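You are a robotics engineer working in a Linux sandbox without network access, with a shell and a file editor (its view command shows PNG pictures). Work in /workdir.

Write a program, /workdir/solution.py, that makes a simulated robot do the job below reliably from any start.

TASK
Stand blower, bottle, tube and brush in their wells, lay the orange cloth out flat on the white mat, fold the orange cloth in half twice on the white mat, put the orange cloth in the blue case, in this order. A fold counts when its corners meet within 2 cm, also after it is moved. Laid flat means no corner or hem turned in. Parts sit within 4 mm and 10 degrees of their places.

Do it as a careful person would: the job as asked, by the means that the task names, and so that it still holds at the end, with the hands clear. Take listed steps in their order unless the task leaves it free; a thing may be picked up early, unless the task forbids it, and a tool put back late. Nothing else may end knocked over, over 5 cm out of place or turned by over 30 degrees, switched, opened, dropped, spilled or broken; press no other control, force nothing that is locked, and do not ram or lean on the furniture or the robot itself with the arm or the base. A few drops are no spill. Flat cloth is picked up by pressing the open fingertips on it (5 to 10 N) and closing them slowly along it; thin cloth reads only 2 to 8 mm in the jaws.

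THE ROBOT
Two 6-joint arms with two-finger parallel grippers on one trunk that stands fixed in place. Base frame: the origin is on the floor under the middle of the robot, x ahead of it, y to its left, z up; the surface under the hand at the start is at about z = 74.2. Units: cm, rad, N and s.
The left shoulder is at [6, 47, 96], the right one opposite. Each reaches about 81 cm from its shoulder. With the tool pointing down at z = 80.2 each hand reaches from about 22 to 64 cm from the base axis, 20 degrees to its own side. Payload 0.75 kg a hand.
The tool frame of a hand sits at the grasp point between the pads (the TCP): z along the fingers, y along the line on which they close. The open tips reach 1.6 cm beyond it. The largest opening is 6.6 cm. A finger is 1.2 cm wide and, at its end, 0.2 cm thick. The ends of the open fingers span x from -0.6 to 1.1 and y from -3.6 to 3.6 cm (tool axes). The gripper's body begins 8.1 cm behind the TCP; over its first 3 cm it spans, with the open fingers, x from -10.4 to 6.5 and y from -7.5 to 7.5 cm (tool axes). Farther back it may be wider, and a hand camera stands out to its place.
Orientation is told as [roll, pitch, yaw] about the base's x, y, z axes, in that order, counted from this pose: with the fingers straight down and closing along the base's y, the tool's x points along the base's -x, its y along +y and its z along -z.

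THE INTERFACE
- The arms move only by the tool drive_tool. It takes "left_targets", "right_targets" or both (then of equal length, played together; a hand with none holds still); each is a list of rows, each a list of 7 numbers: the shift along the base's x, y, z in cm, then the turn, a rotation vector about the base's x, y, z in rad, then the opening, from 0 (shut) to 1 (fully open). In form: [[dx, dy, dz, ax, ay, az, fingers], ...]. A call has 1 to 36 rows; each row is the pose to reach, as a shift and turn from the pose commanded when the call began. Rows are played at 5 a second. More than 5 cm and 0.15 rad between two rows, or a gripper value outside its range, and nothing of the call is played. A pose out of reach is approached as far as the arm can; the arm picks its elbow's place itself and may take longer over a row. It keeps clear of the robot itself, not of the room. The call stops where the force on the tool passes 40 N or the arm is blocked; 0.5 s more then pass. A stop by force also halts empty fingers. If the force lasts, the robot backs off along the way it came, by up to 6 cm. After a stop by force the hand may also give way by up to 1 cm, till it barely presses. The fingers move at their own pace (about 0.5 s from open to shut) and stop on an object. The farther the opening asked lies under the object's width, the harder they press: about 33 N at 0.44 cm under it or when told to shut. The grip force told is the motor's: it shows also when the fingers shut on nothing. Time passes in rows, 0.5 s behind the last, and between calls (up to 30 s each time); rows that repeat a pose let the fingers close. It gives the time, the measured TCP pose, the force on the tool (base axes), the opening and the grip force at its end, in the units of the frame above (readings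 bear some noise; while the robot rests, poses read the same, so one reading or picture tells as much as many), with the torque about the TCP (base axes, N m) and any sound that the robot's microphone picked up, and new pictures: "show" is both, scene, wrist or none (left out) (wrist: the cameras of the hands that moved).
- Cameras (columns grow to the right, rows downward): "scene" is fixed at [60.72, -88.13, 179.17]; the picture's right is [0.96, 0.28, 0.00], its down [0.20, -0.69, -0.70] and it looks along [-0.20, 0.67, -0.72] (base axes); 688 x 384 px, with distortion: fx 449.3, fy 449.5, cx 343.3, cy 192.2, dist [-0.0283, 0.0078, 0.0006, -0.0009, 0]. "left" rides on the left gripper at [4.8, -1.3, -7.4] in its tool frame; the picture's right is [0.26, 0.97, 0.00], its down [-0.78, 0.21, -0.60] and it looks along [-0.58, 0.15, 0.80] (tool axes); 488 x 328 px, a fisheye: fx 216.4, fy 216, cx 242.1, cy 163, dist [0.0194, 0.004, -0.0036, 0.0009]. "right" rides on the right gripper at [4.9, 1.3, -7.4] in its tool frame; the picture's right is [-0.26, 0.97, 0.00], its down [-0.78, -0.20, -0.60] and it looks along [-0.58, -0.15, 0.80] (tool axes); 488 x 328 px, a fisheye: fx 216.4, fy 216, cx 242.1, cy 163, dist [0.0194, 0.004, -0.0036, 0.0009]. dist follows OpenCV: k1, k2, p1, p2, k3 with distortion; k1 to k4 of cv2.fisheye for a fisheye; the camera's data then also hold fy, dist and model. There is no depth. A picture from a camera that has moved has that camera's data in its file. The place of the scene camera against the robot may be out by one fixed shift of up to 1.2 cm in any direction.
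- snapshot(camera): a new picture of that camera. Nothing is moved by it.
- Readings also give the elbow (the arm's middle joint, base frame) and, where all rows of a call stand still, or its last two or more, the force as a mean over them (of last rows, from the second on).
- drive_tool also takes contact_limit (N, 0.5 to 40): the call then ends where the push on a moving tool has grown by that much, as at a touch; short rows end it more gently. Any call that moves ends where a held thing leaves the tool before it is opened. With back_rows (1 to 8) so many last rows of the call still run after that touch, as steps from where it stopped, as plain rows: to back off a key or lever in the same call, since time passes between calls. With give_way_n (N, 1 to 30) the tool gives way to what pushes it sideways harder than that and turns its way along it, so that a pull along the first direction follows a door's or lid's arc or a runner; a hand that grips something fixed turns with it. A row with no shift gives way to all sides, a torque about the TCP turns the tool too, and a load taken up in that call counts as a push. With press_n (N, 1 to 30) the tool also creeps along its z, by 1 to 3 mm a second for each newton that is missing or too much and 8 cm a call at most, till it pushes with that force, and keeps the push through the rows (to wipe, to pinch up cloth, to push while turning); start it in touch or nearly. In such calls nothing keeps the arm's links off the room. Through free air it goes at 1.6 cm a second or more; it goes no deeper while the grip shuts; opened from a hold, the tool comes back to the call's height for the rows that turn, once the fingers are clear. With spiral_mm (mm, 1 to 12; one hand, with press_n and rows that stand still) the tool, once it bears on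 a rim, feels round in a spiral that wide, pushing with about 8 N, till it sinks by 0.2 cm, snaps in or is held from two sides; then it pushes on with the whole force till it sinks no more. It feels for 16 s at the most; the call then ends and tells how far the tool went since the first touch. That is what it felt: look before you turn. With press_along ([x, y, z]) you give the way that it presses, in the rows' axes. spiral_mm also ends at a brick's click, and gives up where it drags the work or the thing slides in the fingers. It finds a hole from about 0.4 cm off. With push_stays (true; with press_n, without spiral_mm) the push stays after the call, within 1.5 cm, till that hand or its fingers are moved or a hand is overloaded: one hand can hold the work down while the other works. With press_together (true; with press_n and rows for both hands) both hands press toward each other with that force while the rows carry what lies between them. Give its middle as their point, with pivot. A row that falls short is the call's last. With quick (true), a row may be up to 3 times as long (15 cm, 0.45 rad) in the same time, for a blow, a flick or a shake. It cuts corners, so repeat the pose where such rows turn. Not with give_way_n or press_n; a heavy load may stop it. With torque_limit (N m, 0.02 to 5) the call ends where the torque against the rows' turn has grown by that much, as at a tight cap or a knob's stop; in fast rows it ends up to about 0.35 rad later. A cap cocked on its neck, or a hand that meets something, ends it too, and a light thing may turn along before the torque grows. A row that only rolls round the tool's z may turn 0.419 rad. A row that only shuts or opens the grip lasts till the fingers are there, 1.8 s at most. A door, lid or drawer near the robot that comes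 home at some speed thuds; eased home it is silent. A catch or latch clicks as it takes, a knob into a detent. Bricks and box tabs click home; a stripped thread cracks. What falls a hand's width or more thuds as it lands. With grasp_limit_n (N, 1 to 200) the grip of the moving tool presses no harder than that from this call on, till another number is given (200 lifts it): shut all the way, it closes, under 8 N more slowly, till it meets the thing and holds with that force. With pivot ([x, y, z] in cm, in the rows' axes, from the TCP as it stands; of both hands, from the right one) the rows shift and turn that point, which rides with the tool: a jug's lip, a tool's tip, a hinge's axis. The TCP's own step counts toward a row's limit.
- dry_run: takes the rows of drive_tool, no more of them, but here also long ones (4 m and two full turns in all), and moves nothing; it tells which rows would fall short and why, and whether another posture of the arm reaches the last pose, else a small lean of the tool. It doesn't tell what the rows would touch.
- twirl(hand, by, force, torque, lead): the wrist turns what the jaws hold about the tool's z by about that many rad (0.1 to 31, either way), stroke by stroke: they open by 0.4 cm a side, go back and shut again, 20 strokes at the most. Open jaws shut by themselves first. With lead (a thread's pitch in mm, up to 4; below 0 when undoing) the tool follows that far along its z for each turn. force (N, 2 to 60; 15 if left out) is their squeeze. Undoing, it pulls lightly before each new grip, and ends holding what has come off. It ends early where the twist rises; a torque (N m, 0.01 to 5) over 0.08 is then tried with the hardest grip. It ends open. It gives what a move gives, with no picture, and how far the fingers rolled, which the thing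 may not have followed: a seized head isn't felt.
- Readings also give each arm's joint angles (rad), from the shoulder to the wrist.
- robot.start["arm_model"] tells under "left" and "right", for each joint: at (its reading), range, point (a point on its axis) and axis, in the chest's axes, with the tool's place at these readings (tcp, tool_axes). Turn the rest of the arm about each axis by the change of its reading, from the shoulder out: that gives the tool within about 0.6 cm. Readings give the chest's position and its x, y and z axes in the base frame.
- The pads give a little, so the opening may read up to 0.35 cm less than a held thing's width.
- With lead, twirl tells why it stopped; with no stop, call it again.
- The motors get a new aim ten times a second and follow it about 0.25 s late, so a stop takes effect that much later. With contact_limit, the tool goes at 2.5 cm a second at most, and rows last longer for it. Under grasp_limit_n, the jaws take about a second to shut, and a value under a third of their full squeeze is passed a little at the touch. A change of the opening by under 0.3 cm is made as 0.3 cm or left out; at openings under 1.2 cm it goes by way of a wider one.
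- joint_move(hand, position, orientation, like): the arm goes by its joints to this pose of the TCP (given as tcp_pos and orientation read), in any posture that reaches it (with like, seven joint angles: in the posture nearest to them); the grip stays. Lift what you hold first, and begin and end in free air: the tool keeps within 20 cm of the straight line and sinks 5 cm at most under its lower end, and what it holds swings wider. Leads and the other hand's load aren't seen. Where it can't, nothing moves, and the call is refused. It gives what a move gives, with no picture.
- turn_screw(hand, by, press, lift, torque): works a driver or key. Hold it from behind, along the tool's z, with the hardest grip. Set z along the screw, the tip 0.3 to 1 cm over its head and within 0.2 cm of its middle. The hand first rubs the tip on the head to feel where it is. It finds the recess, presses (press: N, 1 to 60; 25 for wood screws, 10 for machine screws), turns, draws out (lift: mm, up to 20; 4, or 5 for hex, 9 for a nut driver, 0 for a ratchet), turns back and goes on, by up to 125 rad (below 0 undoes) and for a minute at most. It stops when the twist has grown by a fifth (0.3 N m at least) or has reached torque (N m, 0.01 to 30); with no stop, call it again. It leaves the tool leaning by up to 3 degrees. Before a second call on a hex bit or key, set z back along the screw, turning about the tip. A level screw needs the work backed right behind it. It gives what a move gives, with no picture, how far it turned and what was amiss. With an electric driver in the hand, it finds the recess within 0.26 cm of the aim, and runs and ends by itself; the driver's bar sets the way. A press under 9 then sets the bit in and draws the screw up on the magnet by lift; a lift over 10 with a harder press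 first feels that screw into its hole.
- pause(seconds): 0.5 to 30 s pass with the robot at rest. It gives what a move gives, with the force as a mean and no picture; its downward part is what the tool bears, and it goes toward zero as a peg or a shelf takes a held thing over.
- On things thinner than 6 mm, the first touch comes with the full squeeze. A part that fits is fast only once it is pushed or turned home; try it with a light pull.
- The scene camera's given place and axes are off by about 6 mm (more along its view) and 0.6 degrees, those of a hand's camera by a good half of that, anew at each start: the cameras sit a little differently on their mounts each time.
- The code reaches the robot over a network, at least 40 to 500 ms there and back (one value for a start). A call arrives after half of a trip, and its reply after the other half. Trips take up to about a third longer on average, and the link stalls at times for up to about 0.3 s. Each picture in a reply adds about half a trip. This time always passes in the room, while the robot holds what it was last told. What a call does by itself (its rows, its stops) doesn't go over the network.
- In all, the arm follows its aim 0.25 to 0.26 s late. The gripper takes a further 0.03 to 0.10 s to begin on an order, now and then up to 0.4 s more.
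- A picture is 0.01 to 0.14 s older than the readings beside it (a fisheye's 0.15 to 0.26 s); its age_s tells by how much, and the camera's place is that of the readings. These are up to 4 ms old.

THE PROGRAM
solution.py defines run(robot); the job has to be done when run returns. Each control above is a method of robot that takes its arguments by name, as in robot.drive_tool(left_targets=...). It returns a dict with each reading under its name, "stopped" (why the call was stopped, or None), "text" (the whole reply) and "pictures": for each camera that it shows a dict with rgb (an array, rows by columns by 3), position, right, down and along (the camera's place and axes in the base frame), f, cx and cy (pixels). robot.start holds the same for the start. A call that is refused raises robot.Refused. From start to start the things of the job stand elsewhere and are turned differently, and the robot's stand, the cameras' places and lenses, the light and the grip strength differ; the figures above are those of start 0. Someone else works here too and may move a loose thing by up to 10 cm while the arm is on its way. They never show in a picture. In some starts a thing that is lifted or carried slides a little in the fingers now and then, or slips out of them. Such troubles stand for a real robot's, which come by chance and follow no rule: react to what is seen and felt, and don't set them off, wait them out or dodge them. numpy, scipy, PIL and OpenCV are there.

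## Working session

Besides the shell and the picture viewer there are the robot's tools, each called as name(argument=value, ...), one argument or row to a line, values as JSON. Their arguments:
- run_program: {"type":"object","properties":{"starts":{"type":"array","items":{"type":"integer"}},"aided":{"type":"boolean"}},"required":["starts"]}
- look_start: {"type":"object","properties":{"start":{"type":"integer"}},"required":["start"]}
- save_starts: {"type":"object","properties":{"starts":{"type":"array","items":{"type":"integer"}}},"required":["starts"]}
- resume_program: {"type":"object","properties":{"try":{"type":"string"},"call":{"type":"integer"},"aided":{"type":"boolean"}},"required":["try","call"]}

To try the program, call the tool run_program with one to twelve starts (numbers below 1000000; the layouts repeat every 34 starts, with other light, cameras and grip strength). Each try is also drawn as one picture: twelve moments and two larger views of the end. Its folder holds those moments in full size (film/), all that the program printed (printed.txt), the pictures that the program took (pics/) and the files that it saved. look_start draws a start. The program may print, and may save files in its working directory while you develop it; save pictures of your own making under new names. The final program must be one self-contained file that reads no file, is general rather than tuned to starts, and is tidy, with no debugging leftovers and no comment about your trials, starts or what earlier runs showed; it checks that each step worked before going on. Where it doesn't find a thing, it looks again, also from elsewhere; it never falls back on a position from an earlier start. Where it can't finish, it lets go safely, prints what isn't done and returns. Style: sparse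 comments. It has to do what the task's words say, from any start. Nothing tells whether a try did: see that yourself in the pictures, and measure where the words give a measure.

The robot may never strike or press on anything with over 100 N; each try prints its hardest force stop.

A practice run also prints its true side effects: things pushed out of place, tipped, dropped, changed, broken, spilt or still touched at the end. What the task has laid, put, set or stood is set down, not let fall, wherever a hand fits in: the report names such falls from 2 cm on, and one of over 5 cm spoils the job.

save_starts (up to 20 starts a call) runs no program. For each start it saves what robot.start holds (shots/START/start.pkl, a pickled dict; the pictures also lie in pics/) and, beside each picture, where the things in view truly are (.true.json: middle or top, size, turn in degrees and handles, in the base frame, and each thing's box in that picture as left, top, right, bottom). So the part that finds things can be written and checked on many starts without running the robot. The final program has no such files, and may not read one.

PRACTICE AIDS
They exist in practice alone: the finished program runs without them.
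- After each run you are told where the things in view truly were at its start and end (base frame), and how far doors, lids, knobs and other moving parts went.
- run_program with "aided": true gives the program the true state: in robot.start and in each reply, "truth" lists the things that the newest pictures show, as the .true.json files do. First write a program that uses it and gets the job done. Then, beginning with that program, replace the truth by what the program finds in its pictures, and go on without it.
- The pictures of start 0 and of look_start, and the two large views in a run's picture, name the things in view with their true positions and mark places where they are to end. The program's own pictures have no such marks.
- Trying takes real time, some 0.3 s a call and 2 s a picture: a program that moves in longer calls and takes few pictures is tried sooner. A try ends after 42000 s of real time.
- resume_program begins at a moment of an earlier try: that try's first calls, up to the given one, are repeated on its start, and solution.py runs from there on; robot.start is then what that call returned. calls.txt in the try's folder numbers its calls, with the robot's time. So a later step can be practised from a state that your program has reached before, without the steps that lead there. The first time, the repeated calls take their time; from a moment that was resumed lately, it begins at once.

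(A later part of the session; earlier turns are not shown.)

View /workdir/v/a.png

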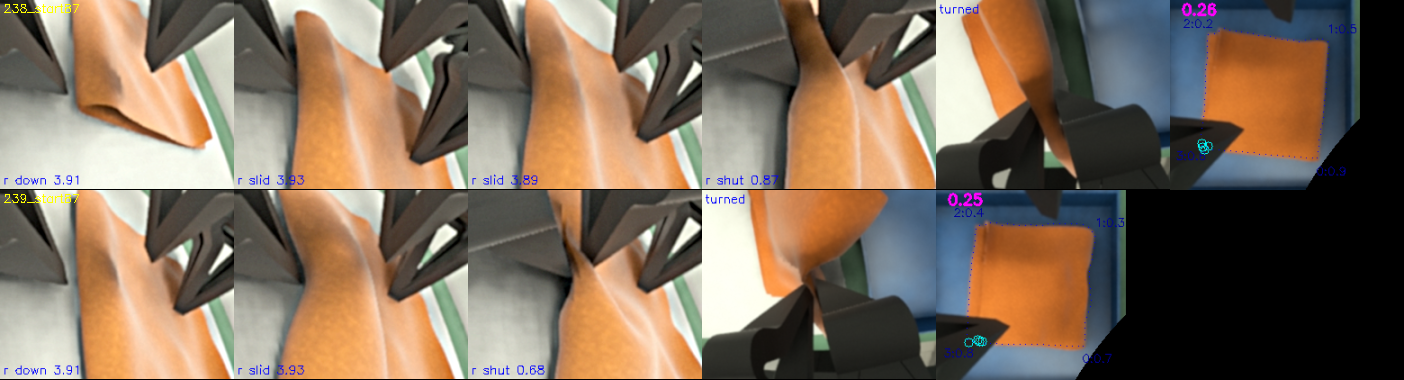

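```bash
cd /workdir; cp -r src src_bak15; sed -n 27,134p src/d_items.py; sed -n 1,45p src/b_survey.py; cat e78.py | head -30; cat steps.py; cat ed.py
```

```text
        super().__init__(robot)
        self.items, self.packed = kit(), []
        self.case = None
        self.heap = np.zeros((0, 4))
        self.held = self.holder = None
        self.askew = False

    # -- looking

    def take_turn(self, arm):
        other = self.left if arm is self.right else self.right
        if norm(other.pose[0] - self.home(other)[0]) > 3:
            self.park(other)

    def rise(self, arm, z=89.0):
        if (height := z - arm.pose[0][2]) > 0.5:
            self.go(arm, arm.raised(arm.pose, height))

    def viewpoint(self, arm, target, height, swing=0.0, back=0.25, dip=0.42):
        """A pose from which the target shows well clear of the fingers, or None."""
        yaw = bearing(target - arm.shoulder) + swing
        for back in np.arange(back, 1.6, 0.1):
            R = attitude(yaw, max(np.arctan(back) - dip, -0.15))
            pose = at_height(target - back * height * heading(yaw), TABLE_Z + height) - R @ arm.mount[0], R
            if arm.reaches(pose) and self.room(pose) > 1:
                return pose
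        return None

    def look_at(self, arm, target, height=27.0, swing=0.0):
        pose = self.viewpoint(arm, target, height, swing)
        if pose is None:
            return None
        self.take_turn(arm)
        self.rise(arm)
        self.go(arm, pose, grip=1.0, step=3.5, rest=2)
        return self.look(arm)

    def lookouts(self, last=None):
        """Pictures of the place where a thing was last, then of the whole table."""
        places = [] if last is None else [(last, 27, 0.5), (last, 27, -0.5)]
        places += [(self.mat.point(x, y), 36, swing) for x, y, swing in (
            (12, 34, 0), (8, 24, 0.6), (12, 44, -0.6), (-10, 40, 0), (0, 0, 0), (0, -30, 0), (15, -15, 0.5), (-12, -48, 0))]
        for target, height, swing in places:
            view = self.look_at(min(self.arms, key=lambda arm: norm(target - arm.shoulder) + 14 * arm.side), target, height, swing)
            if view:
                yield view

    def note_heap(self, view):
        grid = Grid(self.mat.point(0, 30), (24, 30), 1.0)
        cloth = ndimage.binary_opening(likeness(grid.draw(view, view.colours(), TABLE_Z + 2))[..., ORANGE] > 0.5, np.ones((4, 4)))
        if cloth.sum() > 60:
            xy = grid.xy[::2, ::2][cloth[::2, ::2]]
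            self.heap = np.c_[at_height(xy, TABLE_Z + 2), np.ones(len(xy))]

    def ground(self, item, point):
        """The height of what the item rests on at this point."""
        if self.case.gap(point) > 0:
            return self.mat.ground(point)
        on_foam = self.case.local(point)[0] > Case.HALF and norm((point - self.case.well(item))[:2]) > 1.2
        return Case.FOAM if on_foam else Case.FLOOR

    def find(self, item, views, fallen=False):
        return item.find(views, self.mat, self.ground, fallen or not item.upright)

    def locate(self, item, fallen=False):
        """Finds the item, and on the way the others that stand about."""
        views = []
        for view in self.lookouts(item.foot):
            views = views[-1:] + [view]
            self.note_heap(view)
            found = [other for other in self.items if other not in self.packed and self.find(other, views, fallen and other is item)]
            log("locate", item.name, [(o.name, o.foot, o.axis[2].round(1), round(o.share, 2)) for o in found])  #D
            if item in found and len(views) == 2:
                return
            fallen = fallen or (item.foot is not None and len(views) == 2)
        if fallen:
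            raise Trouble(f"the {item.name} is nowhere to be seen")
        self.locate(item, True)

    def see_case(self, view):
        """Keeps the case's place if the picture shows it well enough."""
        free = [item.name for item in self.items if item not in self.packed]
        fits = [self.case.matched(view, free or list(Case.WELLS))] if self.case else [(0.0, None)]
        if fits[0][0] < 0.6 and (guess := Case.guess(view, self.mat)):
            fits.append(guess.matched(view, free or list(Case.WELLS)))
        share, case = max(fits, key=lambda fit: fit[0])
        log("  case", case and case.place, round(share, 2))  #D
        if share < (0.6 if free else 0.4):
            return False
        self.place_case(case)
        return True

    def place_case(self, case):
        self.case = case
        for item in self.packed:
            item.foot = case.well(item)

    def locate_case(self):
        for height, swing in ((24, 0), (34, 0.6), (34, -0.6)):
            rough = self.case if self.case and not swing else Case.guess(self.scene(), self.mat)
            target = rough.point(Case.END - 3, 0, 0) if rough else self.mat.point(5, -30)
            view = self.look_at(self.right, target, height, swing)
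            if view and self.see_case(view):
                return
        raise Trouble("the case's wells are not to be seen")

    # -- planning



# ---------------------------------------------------------------- getting to know the workplace

class Cell(Rig):
    """The robot in its workplace, with everything measured against the mat."""

    def __init__(self, robot):
        super().__init__(robot)
        self.mat = None

    def home(self, arm):
        p = arm.shoulder + np.array([25.0, -9.0 * arm.side, 6.0])
        return p, attitude(bearing(p - arm.shoulder))

    def park(self, *arms):
        self.move({arm: [arm.raised(arm.pose, 92 - arm.pose[0][2]), self.home(arm)] for arm in arms}, step=3.5)

    def radial(self, arm, p, tilt=0.0, roll=0.0):
        return np.asarray(p, float), attitude(bearing(p - arm.shoulder), tilt, roll)

    def find_mat(self):
        start = self.robot.start
        views = [self.scene(start)] + [arm.view(start) for arm in self.arms]
        for lean in (0.0, 0.3, None):
            self.mat = Mat.find(views)
            if self.mat:
                return
            if lean is None:
                raise Trouble("the white mat is not to be seen")
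            for arm in self.arms:
                self.go(arm, (self.home(arm)[0] + 6 * UP, attitude(-arm.side * (0.9 - 2 * lean), lean)))
                views.append(self.look(arm))
            views.append(self.scene())

    def calibration_views(self, arm, plan):
        views = []
        for reach, turn, z, tilt, roll in plan:
            yaw = bearing(self.mat.centre - arm.shoulder) + arm.side * turn
            pose = at_height(arm.shoulder + reach * heading(yaw), z), attitude(yaw, tilt, arm.side * roll)
            try:
                self.go(arm, pose, step=3.5, rest=2)
            except OutOfReach:
                continue
            views.append(self.look(arm))
def run(robot):
    e=Exp(robot,'/workdir/runs/116_start87/packed'); c=e.c; L,R=c.arms
    for pitch in (.6,.8):
      for b in (0,-.35,-.6,-1.3,-1.57):
        out=[]
        for x,y in ((27,6),(30,6),(33,6),(36,6),(33,0),(33,14)):
            S=attitude(b,pitch,np.pi/2); best=None
            for S in (attitude(b,pitch,np.pi/2),attitude(b,pitch,-np.pi/2)):
                low=-np.sign(S[2,1]); pose=finger_pose(np.array([x,y,MAT_Z+.3]),S,low,5.)
                q=L.inverse(*pose)
                if q is None: out.append('-'); continue
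                P=L.sweep(L.pose,(pose[0]+10*UP,S),np.linspace(0,1,26)[1:])+[(pose[0]+z*UP,S) for z in (7,4,2,0,0)]
                try: rows=L.rows(P,[.75]*len(P))[0]
                except OutOfReach: out.append('x'); continue
                t=robot.dry_run(left_targets=rows)['text']
                out.append('%s%.2f'%('B' if 'body' in t else 'S' if 'short' in t and 'row' in t.lower() and 'No row' not in t else 'ok',q[4])); last=t
            out.append('|')
        log('TRY',pitch,b,*out)
    log(last)
import sys,glob,re
for d in sorted(sum([glob.glob(f'runs/{a}*') for a in sys.argv[1:]],[])):
    out=[];last=''
    for l in open(d+'/log.txt'):
        if l.startswith('SEEN') and 'area' in l:
            m=re.match(r'SEEN (\d+) \S+ area (\d+) \w+ (?:\(([\d.]+))?',l); last=f"{m[1]}:{m[2]}"+(f"/{m[3][1:]}" if m[3] else '')
        elif l.startswith('STEP'): out.append(last+{'spread_once':'S','smooth':'m','first_fold':' F1','crease':' Cr','second_fold':' F2','stow':' ST'}.get(l.split()[1],' '+l.split()[1]))
        elif l.startswith('LOST'): out[-1]+='!'+re.sub(r'.*(slipped|not come|reach|where it|stayed).*',r'\1',l.strip())[:8]
        elif re.match(r'  (FOLDED|STOWED)',l): out[-1]+='='+(re.search(r'max ([\d.]+)',l) or '??')[1]
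        elif l.startswith(('STOP','DONE','FAILED')): out.append('['+l.strip()[:40]+']')
    print(d[5:],' '.join(out))
def sub(f,a,b,n=1):
    f='/workdir/'+f; s=open(f).read(); assert s.count(a)==n,(f,a,s.count(a)); open(f,'w').write(s.replace(a,b))
def cut(f,a,b,new):
    f='/workdir/'+f; s=open(f).read(); i=s.index(a); j=s.index(b,i) if b else len(s); open(f,'w').write(s[:i]+new+s[j:])
```

```bash
cd /workdir && cat build.sh && wc -l src/*.py && cat src/g_fold.py src/h_job.py src/z_run.py
```

```text
#!/bin/bash
# usage: build.sh [experiment.py]
cd /workdir
if [ -n "$1" ]; then cat src/[a-y]_*.py dev.py "$1" > solution.py; else cat src/[a-z]_*.py | grep -v "#D$" > solution.py; fi
cat src/[a-y]_*.py dev.py > lib.py
python3 -c "import ast;ast.parse(open('solution.py').read())"
   659 src/a_core.py
    86 src/b_survey.py
   227 src/c_things.py
   502 src/d_items.py
   130 src/e_outline.py
   427 src/f_cloth.py
   119 src/g_fold.py
    67 src/h_job.py
    15 src/z_run.py
  2232 total


# ---------------------------------------------------------------- folding the cloth and putting it away

class Folder(Spreader):
    def __init__(self, robot):
        super().__init__(robot)
        self.creased = False

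    def first_fold(self, outline):
        """The cloth is hung from its middle line and laid down, which lines the halves up by itself."""
        near_right, far_right, far_left, near_left = outline.quad()
        middles = (near_left + far_left) / 2, (near_right + far_right) / 2
        across, way = unit(middles[0] - middles[1]), self.mat.R[:, 0]
        grips = {arm: Grip(middle - 2 * arm.side * across, bearing(across) - arm.side * np.pi / 2, 4.0) for arm, middle in zip(self.arms, middles)}
        if not all(self.can_take(arm, grip) for arm, grip in grips.items()):
            raise OutOfReach("the cloth's sides are out of reach")
        self.hover(grips)
        self.pinch(grips)
        self.cloth_at = self.mat.point(self.hem_line() + 7.3, 3.3)
        first, end = (self.left.tip + self.right.tip) / 2, self.cloth_at + 6 * way
        offsets = {arm: 0.98 * at_height(arm.tip - first, 0.0) for arm in grips}
        turn = wrap(bearing(way) + np.pi / 2 - bearing(across))

        def along(*places, **options):
            self.draw({arm: [(at_height(point, MAT_Z + z) + rot(UP * share * turn) @ offsets[arm], grip.closing + share * turn)
                             for point, z, share in places] for arm, grip in grips.items()}, step=1.5, **options)

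        along((first, 17, 0), (end - 20 * way, 17, 1), rest=4)
        along(*[(end - back * way, z, 1) for back, z in ((18.4, 14), (14, 11), (4, 4), (0, 1.1))])
        self.release(dict.fromkeys(grips, 4 * way))
        self.creased, self.misses = False, 0

    def crease(self, outline):
        """Both hands stroke the first fold flat, from its middle to its ends."""
        near_right, far_right, far_left, _ = outline.quad()
        middle, across = (far_right + far_left) / 2 + 0.8 * unit(near_right - far_right), unit(far_left - far_right)
        grips = {arm: Grip(middle + 3 * arm.side * across, bearing(across) - arm.side * np.pi / 2, 0.0, lean=-0.6 * arm.side * across)
                 for arm in self.arms}
        if not all(self.can_take(arm, grip) for arm, grip in grips.items()):
            raise OutOfReach("the fold is out of reach")
        log("  gap", arms_gap({arm: grip.pose for arm, grip in grips.items()}))  #D
        self.hover(grips)
        self.touch_down(grips, 6)
        tell(self, "on fold"); snap(self, "on fold")  #D
        self.bear_down({arm: [(run * arm.side * across, 0.0) for run in np.linspace(0.8, 11, 14)] for arm in grips}, 6)
        tell(self, "creased"); snap(self, "creased")  #D
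        self.lift_off(grips)
        self.creased = True

    def hem_line(self):
        """Where on the mat the hems are to lie: within the left hand's reach, and with room for the right one beside the wells."""
        return np.clip(32 - self.mat.centre[0], -18, -10.5)

    def take_edge(self, arm, loose, closed, along, flap, thickness):
        """Takes an open edge this far along from its loose corners: the outer finger pushes all layers up against the inner one."""
        way, width = unit(closed - loose), flap + 1.3
        inward = arm.side * np.cross(way, UP)
        grip = Grip(loose + along * way + (flap - width / 2) * inward, bearing(way) + np.pi / 2, width, width / 2 * inward,
                    slope=-0.06 * arm.side)
        if not self.can_take(arm, grip):
            raise OutOfReach("the cloth's edge is out of reach")
        self.hover({arm: grip})
        self.pinch({arm: grip}, press=5, squeeze=200, thickness=thickness)
        tell(self, "pinched"); wide(self, "pinched", arm)  #D
        return grip, inward

    def second_fold(self, outline):
        """The left hand carries the half's left end over to the right one, and strokes the edge down there."""
        arm, (near_right, far_right, far_left, near_left) = self.left, outline.quad()
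        grip, way = self.take_edge(arm, near_left, far_left, 5.8, 3.4, 0.2)
        first, last = at_height(arm.tip, MAT_Z + 0.3), near_right + 6.6 * unit(far_right - near_right) - 5 * way + 1.2 * UP
        self.cloth_at = last - 2.5 * way

        def poses(points):
            return [arm.leaning(point, grip.closing, np.outer(np.linspace(0, 0.9, 90), way))[0] for point in points]

        self.follow({arm: poses(first + (1 - np.cos(angle)) / 2 * (last - first) + 9 * np.sin(angle) * UP
                                for angle in np.linspace(0.1, np.pi, 26))})
        tell(self, "down"); wide(self, "down", arm); log("  lean", arm.pose[1][:, 2])  #D
        self.fingers({arm: 0.3}, grasp_limit_n=200)
        self.follow({arm: [(p + abs(R[2, 1]) * UP, R) for p, R in poses(last + run * way for run in range(1, 6))]})
        tell(self, "swept"); wide(self, "swept", arm)  #D
        self.lift_off([arm])
        tell(self, "FOLDED")  #D

    def in_case(self, outline):
        return np.abs(self.case.local(outline.points)[:, :2]).max() < Case.HALF

    def stow(self, outline):
        """The open edge is turned up against the inner finger, and by it the cloth is drawn in over the case's wall."""
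        arm, (loose, closed, _, _), back = self.right, outline.quad(), self.case.R[:, 1]
        flap, along = ((4.0, 6.2), (4.5, 7.0), (4.2, 5.5))[self.misses % 3]
        grip, inward = self.take_edge(arm, loose, closed, along, flap, 0.25)
        pinched = arm.pose
        self.draw({arm: [(arm.tip + 3 * inward + 5 * UP, grip.closing)]}, step=1.2, rest=3, leans={arm: 0.25 * inward})
        view = self.look(arm)
        beneath = [loose + x * unit(closed - loose) + y * inward for x in range(0, 8) for y in (2, 2.5, 3)]
        tell(self, "raised"); wide(self, "raised", arm); log("  beneath", np.mean(is_orange(sample(view.colours(), view.project(beneath)))))  #D
        if np.mean(is_orange(sample(view.colours(), view.project(beneath)))) > 0.6:
            self.misses += 1
            self.go(arm, (pinched[0] + 0.5 * UP, pinched[1]), step=1)
            self.unpinch({arm: grip})
            tell(self, "back")  #D
            raise Lost("a layer has stayed on the mat")
        rough = Case.guess(self.scene(), self.mat)
        log("  case off", rough and rough.place - self.case.place)  #D
        if rough and norm(rough.centre - self.case.centre) > 2:
            self.place_case(rough)
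        places = (2, 16), (4.5, 11), (7, 9), (12, 5)
        if V.get("drag"): places = (-5, 7.5), (0, 8.5), (5, 8), (12, 5.5)  #D
        self.draw({arm: [(at_height(arm.tip, MAT_Z + places[0][1]), grip.closing)]}, step=1.2)
        self.cloth_at = self.case.point(0, 0, Case.FLOOR)
        for places, lean in (places, 0.0), ([(15, 0.8)], 0.4):
            self.draw({arm: [(self.case.point(along - 7.5, Case.HALF - way, Case.FLOOR + z), bearing(back)) for way, z in places]},
                      step=1.2, leans={arm: lean * back})
        tell(self, "in"); wide(self, "in", arm)  #D
        self.release({arm: UP - 3.3 * back}, {arm: lean * back})
        tell(self, "STOWED")  #D


# ---------------------------------------------------------------- the job

ROUNDS = 45


class Job(Folder):
    def __init__(self, robot):
        super().__init__(robot)
        self.cloth_state = "not laid flat, folded or in the case"

    def pack_items(self):
        self.locate_case()
        for item in self.items:
            self.pack(item)
            log("PACKED", item.name, self.reading["t"])  #D
        self.heap = self.heap[:0]

    def next_step(self, outline, folds):
        """What to do with the cloth as it is seen now, and with how many sound folds that leaves it."""
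        if folds == 2 and outline.is_folded(2):
            return self.stow, 2
        if folds == 1 and outline.is_folded(1):
            return (self.second_fold, 2) if self.creased else (self.crease, 1)
        square = outline.area > 745 and outline.sides().min() > 25 and abs(wrap(outline.yaw() - self.mat.yaw)) < 0.4
        if square and np.abs(self.mat.local(outline.points)).max() < MAT_HALF + 0.3:
            if self.short_hem(outline) is not None:
                return self.smooth, 0
            if outline.is_folded(0):
                return self.first_fold, 1
        return self.spread_once, 0

    def pack_cloth(self):
        """Where a step has gone wrong it is tried again, or the cloth is spread anew."""
        folds, stuck = 0, False
        for _ in range(ROUNDS):
            if folds == 2:
                self.park(self.left)
                self.locate_case()
            outline = self.see_cloth(37 - 5 * folds)
            log("   shape", folds, outline.sides(), *outline.dents(), "CALL", self.ncalls); rel(self, "   true")  #D
            if folds == 2 and self.in_case(outline) and outline.is_folded(2):
                self.cloth_state = None
                return
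            step, after = (self.spread_once, 0) if stuck else self.next_step(outline, folds)
            log("STEP", step.__name__)  #D
            folds, stuck = min(folds, after), False
            self.cloth_state = ("not laid flat, folded or in the case", "not folded twice or in the case", "not in the case")[folds]
            try:
                step(outline)
                folds = after
            except (Lost, OutOfReach) as trouble:
                log("LOST", repr(trouble), traceback.format_exc()[-300:] if isinstance(trouble, OutOfReach) else "")  #D
                stuck = isinstance(trouble, OutOfReach)
                self.drop_safely()
        raise Trouble("the cloth does not come right")

    def let_go_of_all(self):
        if self.held:
            self.rid_hand()
        self.drop_safely()
        self.park(*self.arms)

    def undone(self):
        missing = [f"the {item.name} is not in its well" for item in self.items if item not in self.packed]
        return missing + [f"the cloth is {self.cloth_state}"] * bool(self.cloth_state)


def run(robot):
    job = Job(robot)
    try:
        job.calibrate()
        job.pack_items()
        job.pack_cloth()
        job.park(*job.arms)
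    except Trouble as trouble:
        print(f"Stopped: {trouble}. Not done: {'; '.join(job.undone()) or 'nothing'}.")
        try:
            job.let_go_of_all()
        except Trouble as further:
            print(f"The hands could not be cleared: {further}.")
```

```bash
cd /workdir && cat e81.py && echo ------------- && cat e83.py && echo ---------- && cat e66.py
```

```text
def under(point,b,pitch,w,roll=0):
    S=attitude(b,pitch,roll-np.pi/2); return point-S@(TIP-[0,w/2,0]),S
def corner_near(c,arm,point,outward,half=5):
    view,grid=c.look(arm),Grid(point,half,0.08)
    cloth=grid.xy[ndimage.binary_opening(is_orange(grid.draw(view,view.colours(),MAT_Z+0.2)),iterations=2)]
    reach=cloth@outward[:2]
    return at_height(cloth[reach>reach.max()-0.3].mean(0),MAT_Z)+0.2*outward
def efold(c,o,flap=2.6,ins=1.4,lean=.6,lift=4.4,gate=0.6,deep=1.9,d0=2.8,b0=-.6,p0=.85,r0=.7,y0=.8,x0=.3,look=5.5,stop=1.7,b=-.35,pitch=.8,w=5.5,z=.3,down=2.2,low=1.7,apex=8.5,over=3.3,short=3.7,opening=3.5,sweep=3,end=.5,err=(0,0),back=6):
    L,R=c.arms; nr,fr,fl,nl=Q=corners_of(o); across=unit(nl-nr); way=np.cross(across,UP); B=bearing(way); width=(nl-nr)@across; nr=nr+[*err,0]
    wr=flap+1; g=Grip(nr+ins*across+(flap-wr/2)*way,B+np.pi,wr,wr/2*way,lean*across,-.06); assert c.can_take(R,g)
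    def U(s,d,z,w=w,k=0): return under(nr+s*across+d*way+z*UP,B+b+k*(b0-b),pitch+k*(p0-pitch),w,k*r0)
    c.wary=False; c.move({R:[R.raised(g.pose,10)],L:[U(16,0,14)]},{L:w/6.6},step=3); c.touch_down({R:g},5,.45); staged(c,{R:g},5,200,(0,),6,arms=[])
    P=at_height(R.tip,MAT_Z); rp=lambda z,y=0: R.hand(P+z*UP+y*across+y/y0*x0*way,g.closing,lean*across)
    c.move({R:[rp(lift,y0)],L:[U(ins+gate+1.5,-2,5,k=1)]},step=1.5); near(c,"before",L); tell(c,"before")
    c.go(L,U(ins+gate+.5,-.5,z+.7,k=1),U(ins+gate,d0,z,k=1),step=.8); near(c,'in',L); tell(c,'in')
    c.go(L,U(ins+gate+4,2.3,z,k=.7),step=.8)
    c.move({R:[rp(down)],L:[U(width-look,deep,z)]},step=.6,rest=2); wide(c,'mid',L); tell(c,'mid')
    K=corner_near(c,L,nl,unit(across-way),4); log('  in seen',c.mat.local(K)); width=(K-nr)@across
    c.go(L,U(width-stop,deep,z),step=.6); near(c,'slid',L)
    c.follow({L:[U(width-stop,deep,z+.5*(1-s),s*w) for s in np.linspace(1,0,7)[1:]]},{L:0.},rest=3,grasp_limit_n=200)
    span=(L.tip-R.tip)@across; X,Y=c.mat.R.T[:2]; m=at_height((L.tip+R.tip)/2,MAT_Z)
    G={a:Grip(a.tip,(1-a.side)*np.pi/2,4.,lean=-end*a.side*Y) for a in c.arms}; leans={a:g.lean for a,g in G.items()}
    m1=m-back*X+2*Y
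    c.move({a:[a.hand(p+a.side*span/2*Y+3*UP,h.closing,h.lean) for p in (m,m1)] for a,h in G.items()},step=1.5); tell(c,'back')
    H=(cc(c)[2:]-L.tip)@L.pose[1]; log('TRY held',H.ravel(),norm(H[0]-H[1]),span)
    c.draw({a:[(m1+a.side*span/2*Y+x*X+zz*UP,h.closing) for x,zz in ((5,apex-1),(9,apex),(13,apex-.5))] for a,h in G.items()},step=1.2,leans=leans); tell(c,'top_'); near(c,'top',L)
    F={a:corner_near(c,a,m1+27*X+7.3*a.side*Y,unit(X+a.side*Y)) for a in G}; log('  seen',*[c.mat.local(f) for f in F.values()])
    fa=unit(F[L]-F[R]); way=np.cross(fa,UP); T={L:F[L]-1.8*fa-short*way}; T[R]=T[L]-span*fa+.4*way
    c.draw({a:[(T[a]-.4*way+over*UP,h.closing),(T[a]+low*UP,h.closing)] for a,h in G.items()},step=1,leans=leans); tell(c,'down_')
    c.follow({a:[trail(a,T[a]+low*UP,g,opening*s,way) for s in np.linspace(0,1,6)[1:]] for a,g in G.items()},dict.fromkeys(G,opening/6.6),grasp_limit_n=200); tell(c,'open')
    c.follow({a:[trail(a,T[a]+x*way+(low+.6*min(x,1))*UP,g,opening,way) for x in np.linspace(0,sweep,6)[1:]] for a,g in G.items()})
    c.lift_off(G); tell(c,'FOLDED'); c.cloth_at=(F[L]+F[R])/2-7*way
    o=c.see_cloth(27); SNAPS.extend([draw_note(NOTES[-1],k,210,12,o) for k in (0,)]); sheet(SNAPS,'sheet.png',6); log('  sides',o.sides(),*o.dents(),o.area)
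def run(robot):
    e=Exp(robot,'/workdir/runs/116_start87/packed'); V.update(popq()); log('SEEN 0 VARIANT',V)
    def body(c):
        c.outline=o=Outline([c.look(a) for a in c.arms],c.mat.point(4,-3))
        efold(c,o,**V)
    record(e.c,robot,body)
-------------
def under(point,b,pitch,w,roll=0):
    S=attitude(b,pitch,np.pi/2-roll); return point-S@(TIP+[0,w/2,0]),S
def finish(c):
    tell(c,'STOWED'); c.cloth_at=c.case.point(0,0,Case.FLOOR)
    o=c.see_cloth(27); SNAPS.extend([draw_note(NOTES[-1],k,210,12,o) for k in (0,)]); sheet(SNAPS,'sheet.png',6); log('  sides',o.sides(),*o.dents(),o.area,c.in_case(o))
def ridge(c,o,ins=.8,at=7.,press=8,w=5,high=8,low=.8):
    L,R=c.arms; nr,fr,fl,nl=corners_of(o); across=unit(nl-nr); way=np.cross(across,UP); B=bearing(across)-np.pi
    g=Grip(nr+at*across+ins*way,B,w); 
    if not c.can_take(R,g): B+=np.pi; g=Grip(nr+at*across+ins*way,B,w); assert c.can_take(R,g)
    c.wary=False; c.hover({R:g}); c.pinch({R:g},press,200); tell(c,'pinch'); near(c,'pinch',R)
    P=at_height(R.tip,MAT_Z); K=c.case; X,Y=K.R.T[:2]; x0,y0=K.local(P)[:2]; E=B+np.pi/2
    c.draw({R:[(P+3*UP,B)]},step=1); tell(c,'up'); wide(c,'up',R)
    pt=lambda x,y,z: K.point(x,y,Case.FLOOR+z)
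    c.draw({R:[(pt(x0-5,y0-1,3),B+.3),(pt(-1,y0-5,3),B+.8),(pt(-2,y0-11,4),B+1.3),(pt(-1,15,high),E)]},step=1.2); tell(c,'turned'); wide(c,'turned',R)
    c.draw({R:[(pt(0,y,z),E) for y,z in ((6,high),(0,5.5))]},step=1.2); tell(c,'over'); wide(c,'over',R)
    c.draw({R:[(pt(0,y,z),E) for y,z in ((-5,3),(-7,low))]},step=1); tell(c,'in'); wide(c,'in',R)
    c.unpinch({R:g}); finish(c)
def carry(c,b,pitch=.8,high=7.5,pe=0):
    R=c.right; K=c.case; x0,y0=K.local(R.tip)[:2]; Y=K.R[:,1]
    def W(x,y,z,yaw=np.pi/2,w=0,p=pe): return under(K.point(x,y,Case.FLOOR+z),K.yaw+yaw,p,w)
    c.go(R,W(x0-4,y0-1,2,.3+b,p=.6),W(0,y0-5,3,.8+b,p=.3),W(-2,y0-11,4,1.3+b,p=.2),W(-1,15,high,p=.2),step=1.2); tell(c,'turned'); wide(c,'turned',R)
    c.go(R,W(0,6,high),W(0,2,5.5),step=1.2); tell(c,'over')
    c.go(R,W(0,-3,3),W(0,-5,1),step=1); tell(c,'in')
    F=K.point(0,-5,Case.FLOOR+1); h=Grip(F,K.yaw-np.pi/2,3.)
    c.follow({R:[trail(R,F,h,3*s,-Y) for s in np.linspace(0,1,6)[1:]]},{R:3/6.6},grasp_limit_n=200)
    c.follow({R:[trail(R,F-x*Y+.7*min(x,1)*UP,h,3,-Y) for x in np.linspace(0,2,5)[1:]]})
    c.lift_off([R]); finish(c)
def slice(c,o,pin=10,b=.2,pitch=.85,w=4.,path=((1,-.4),(11,1.2),(7.3,2.2)),press=2):
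    L,R=c.arms; nr,fr,fl,nl=corners_of(o); across=unit(nl-nr); way=np.cross(across,UP); B=bearing(way)
    def U(s,d,z=0,w=w): return under(nr+s*across+d*way+z*UP,B+b,pitch,w)
    g=Grip(nr+8*across+pin*way,B+np.pi/4,0.,lean=-.5*across); assert c.can_take(L,g)
    log('  gaps',[(hand_gap(p,w,c.obstacles()),c.room(p),R.reaches(p),arms_gap({R:p,L:g.pose})) for p in (U(*q) for q in path)])
    c.wary=False; c.move({L:[L.raised(g.pose,10)],R:[U(*path[0],14)]},{R:w/6.6},step=3); c.touch_down({L:g},5)
    c.go(R,U(*path[0],2.5)); c.go(R,U(*path[0],.5),step=1); c.land([R],press); near(c,'down',R)
    for p,q in zip(path,path[1:]):
        z=(R.tip+R.pose[1]@[0,w/2,0])[2]-MAT_Z
        c.follow({R:[U(*x,z) for x in np.linspace(p,q,int(norm(np.subtract(q,p))/.6)+2)[1:]]},press_n=press,press_along=[0,0,-1]); near(c,'slid',R); tell(c,'slid'); log('   z',z)
    c.follow({R:[U(*path[-1],.3+.5*(1-s),s*w) for s in np.linspace(1,0,7)[1:]]},{R:0.},rest=3,grasp_limit_n=200); tell(c,'pinch'); near(c,'shut',R)
    c.lift_off([L]); c.park(L); carry(c,b)
def run(robot):
    e=Exp(robot,'/workdir/runs/116_start87/packed'); V.update(popq()); log('SEEN 0 VARIANT',V)
    def body(c):
        c.outline=o=Outline([c.look(a) for a in c.arms],c.mat.point(4,-3))
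        globals()[V.pop('m')](c,o,**V)
    record(e.c,robot,body)
----------
def turn(c,o,angle=-np.pi/2,r=11,press=4,grow=1.0,goal=(-3,-3),off=5,n=20):
    nr,fr,fl,nl=o.quad(); m=(nr+fr+fl+nl)/4; v=unit(fl+nl-fr-nr); u=np.cross(v,UP); G=c.mat.point(*goal)
    path={a:[m+s*(G-m)+rot(s*angle*UP)@(a.side*(r+s*grow)*v-np.sign(angle)*a.side*off*u) for s in np.linspace(0,1,n)] for a in c.arms}
    grips={}
    for a,P in path.items():
        far=max(P,key=lambda p:norm(p-a.shoulder)); z=a.radial_hand(far)[1][:,2]
        grips[a]=Grip(P[0],bearing(far-a.shoulder)+np.pi/2,0.0,lean=unit(at_height(z,0))*np.arccos(-z[2]))
    assert all(c.can_take(a,g) for a,g in grips.items())
    log('gap',min(arms_gap({a:(g.pose[0]+path[a][i]-g.point,g.pose[1]) for a,g in grips.items()}) for i in range(n)))
    c.hover(grips); c.touch_down(grips,press)
    c.bear_down({a:[(p-P[0],0.0) for p in P[1:]+P[-1:]] for a,P in path.items()},press); tell(c,'turned')
    c.lift_off(grips); c.cloth_at=G
def m2(c,o,w=6,press=9,ins=(2,2),lean=.55,sq=15,way=1,slack=.98,low=1.3,top=17,shift=0,ang=-1.65,sweep=4,path=((18.4,14),(14,11),(4,4))):
    turn(c,o,ang); o=c.see_cloth(32)
    nr,fr,fl,nl=o.quad(); mids=(nl+fl)/2,(nr+fr)/2; across=unit(mids[0]-mids[1]); u=np.cross(across,UP); W=way*c.mat.R[:,0]
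    G={a:Grip(m-i*a.side*across+shift*way*u,bearing(across)-a.side*np.pi/2,w,lean=-lean*a.side*across) for a,m,i in zip(c.arms,mids,ins)}
    assert all(c.can_take(a,g) for a,g in G.items())
    log('gap',arms_gap({a:g.pose for a,g in G.items()}),[g.pose[1][:,2] for g in G.values()])
    c.hover(G); c.pinch(G,press,sq); tell(c,'pinch'); snap(c,'pinch',*G)
    first=(c.left.tip+c.right.tip)/2; end=c.mat.point(-3+9*way,-3); offs={a:slack*at_height(a.tip-first,0.) for a in G}; t=wrap(np.pi/2-bearing(across))
    leans={a:-lean*a.side*c.mat.R[:,1] for a in G}
    def along(*ps,**k): c.draw({a:[(at_height(p,MAT_Z+z)+rot(UP*s*t)@offs[a],g.closing+s*t) for p,z,s in ps] for a,g in G.items()},step=1.5,leans=leans,**k)
    along((first,top,0),(end-20*W,top,1),rest=4); tell(c,'hang'); snap(c,'hang',*G)
    along(*[(end-b*W,z,1) for b,z in list(path)+[(0,low)]]); tell(c,'down'); snap(c,'down',*G)
    c.release(dict.fromkeys(G,sweep*W),leans); tell(c,'FOLDED'); snap(c,'end'); c.cloth_at=end-7*W
def run(robot):
    e=Exp(robot,'/workdir/runs/116_start87/packed'); V.update(popq()); log('SEEN 0 VARIANT',V)
    def body(c):
        c.cloth_at=c.mat.point(-4,3); o=c.see_cloth(32)
        m2(c,o,**V)
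        o=seen(c,27); SNAPS.extend([draw_note(NOTES[-1],k,210,12,o) for k in (0,1)]); sheet(SNAPS,'sheet.png',6)
    record(e.c,robot,body)
```

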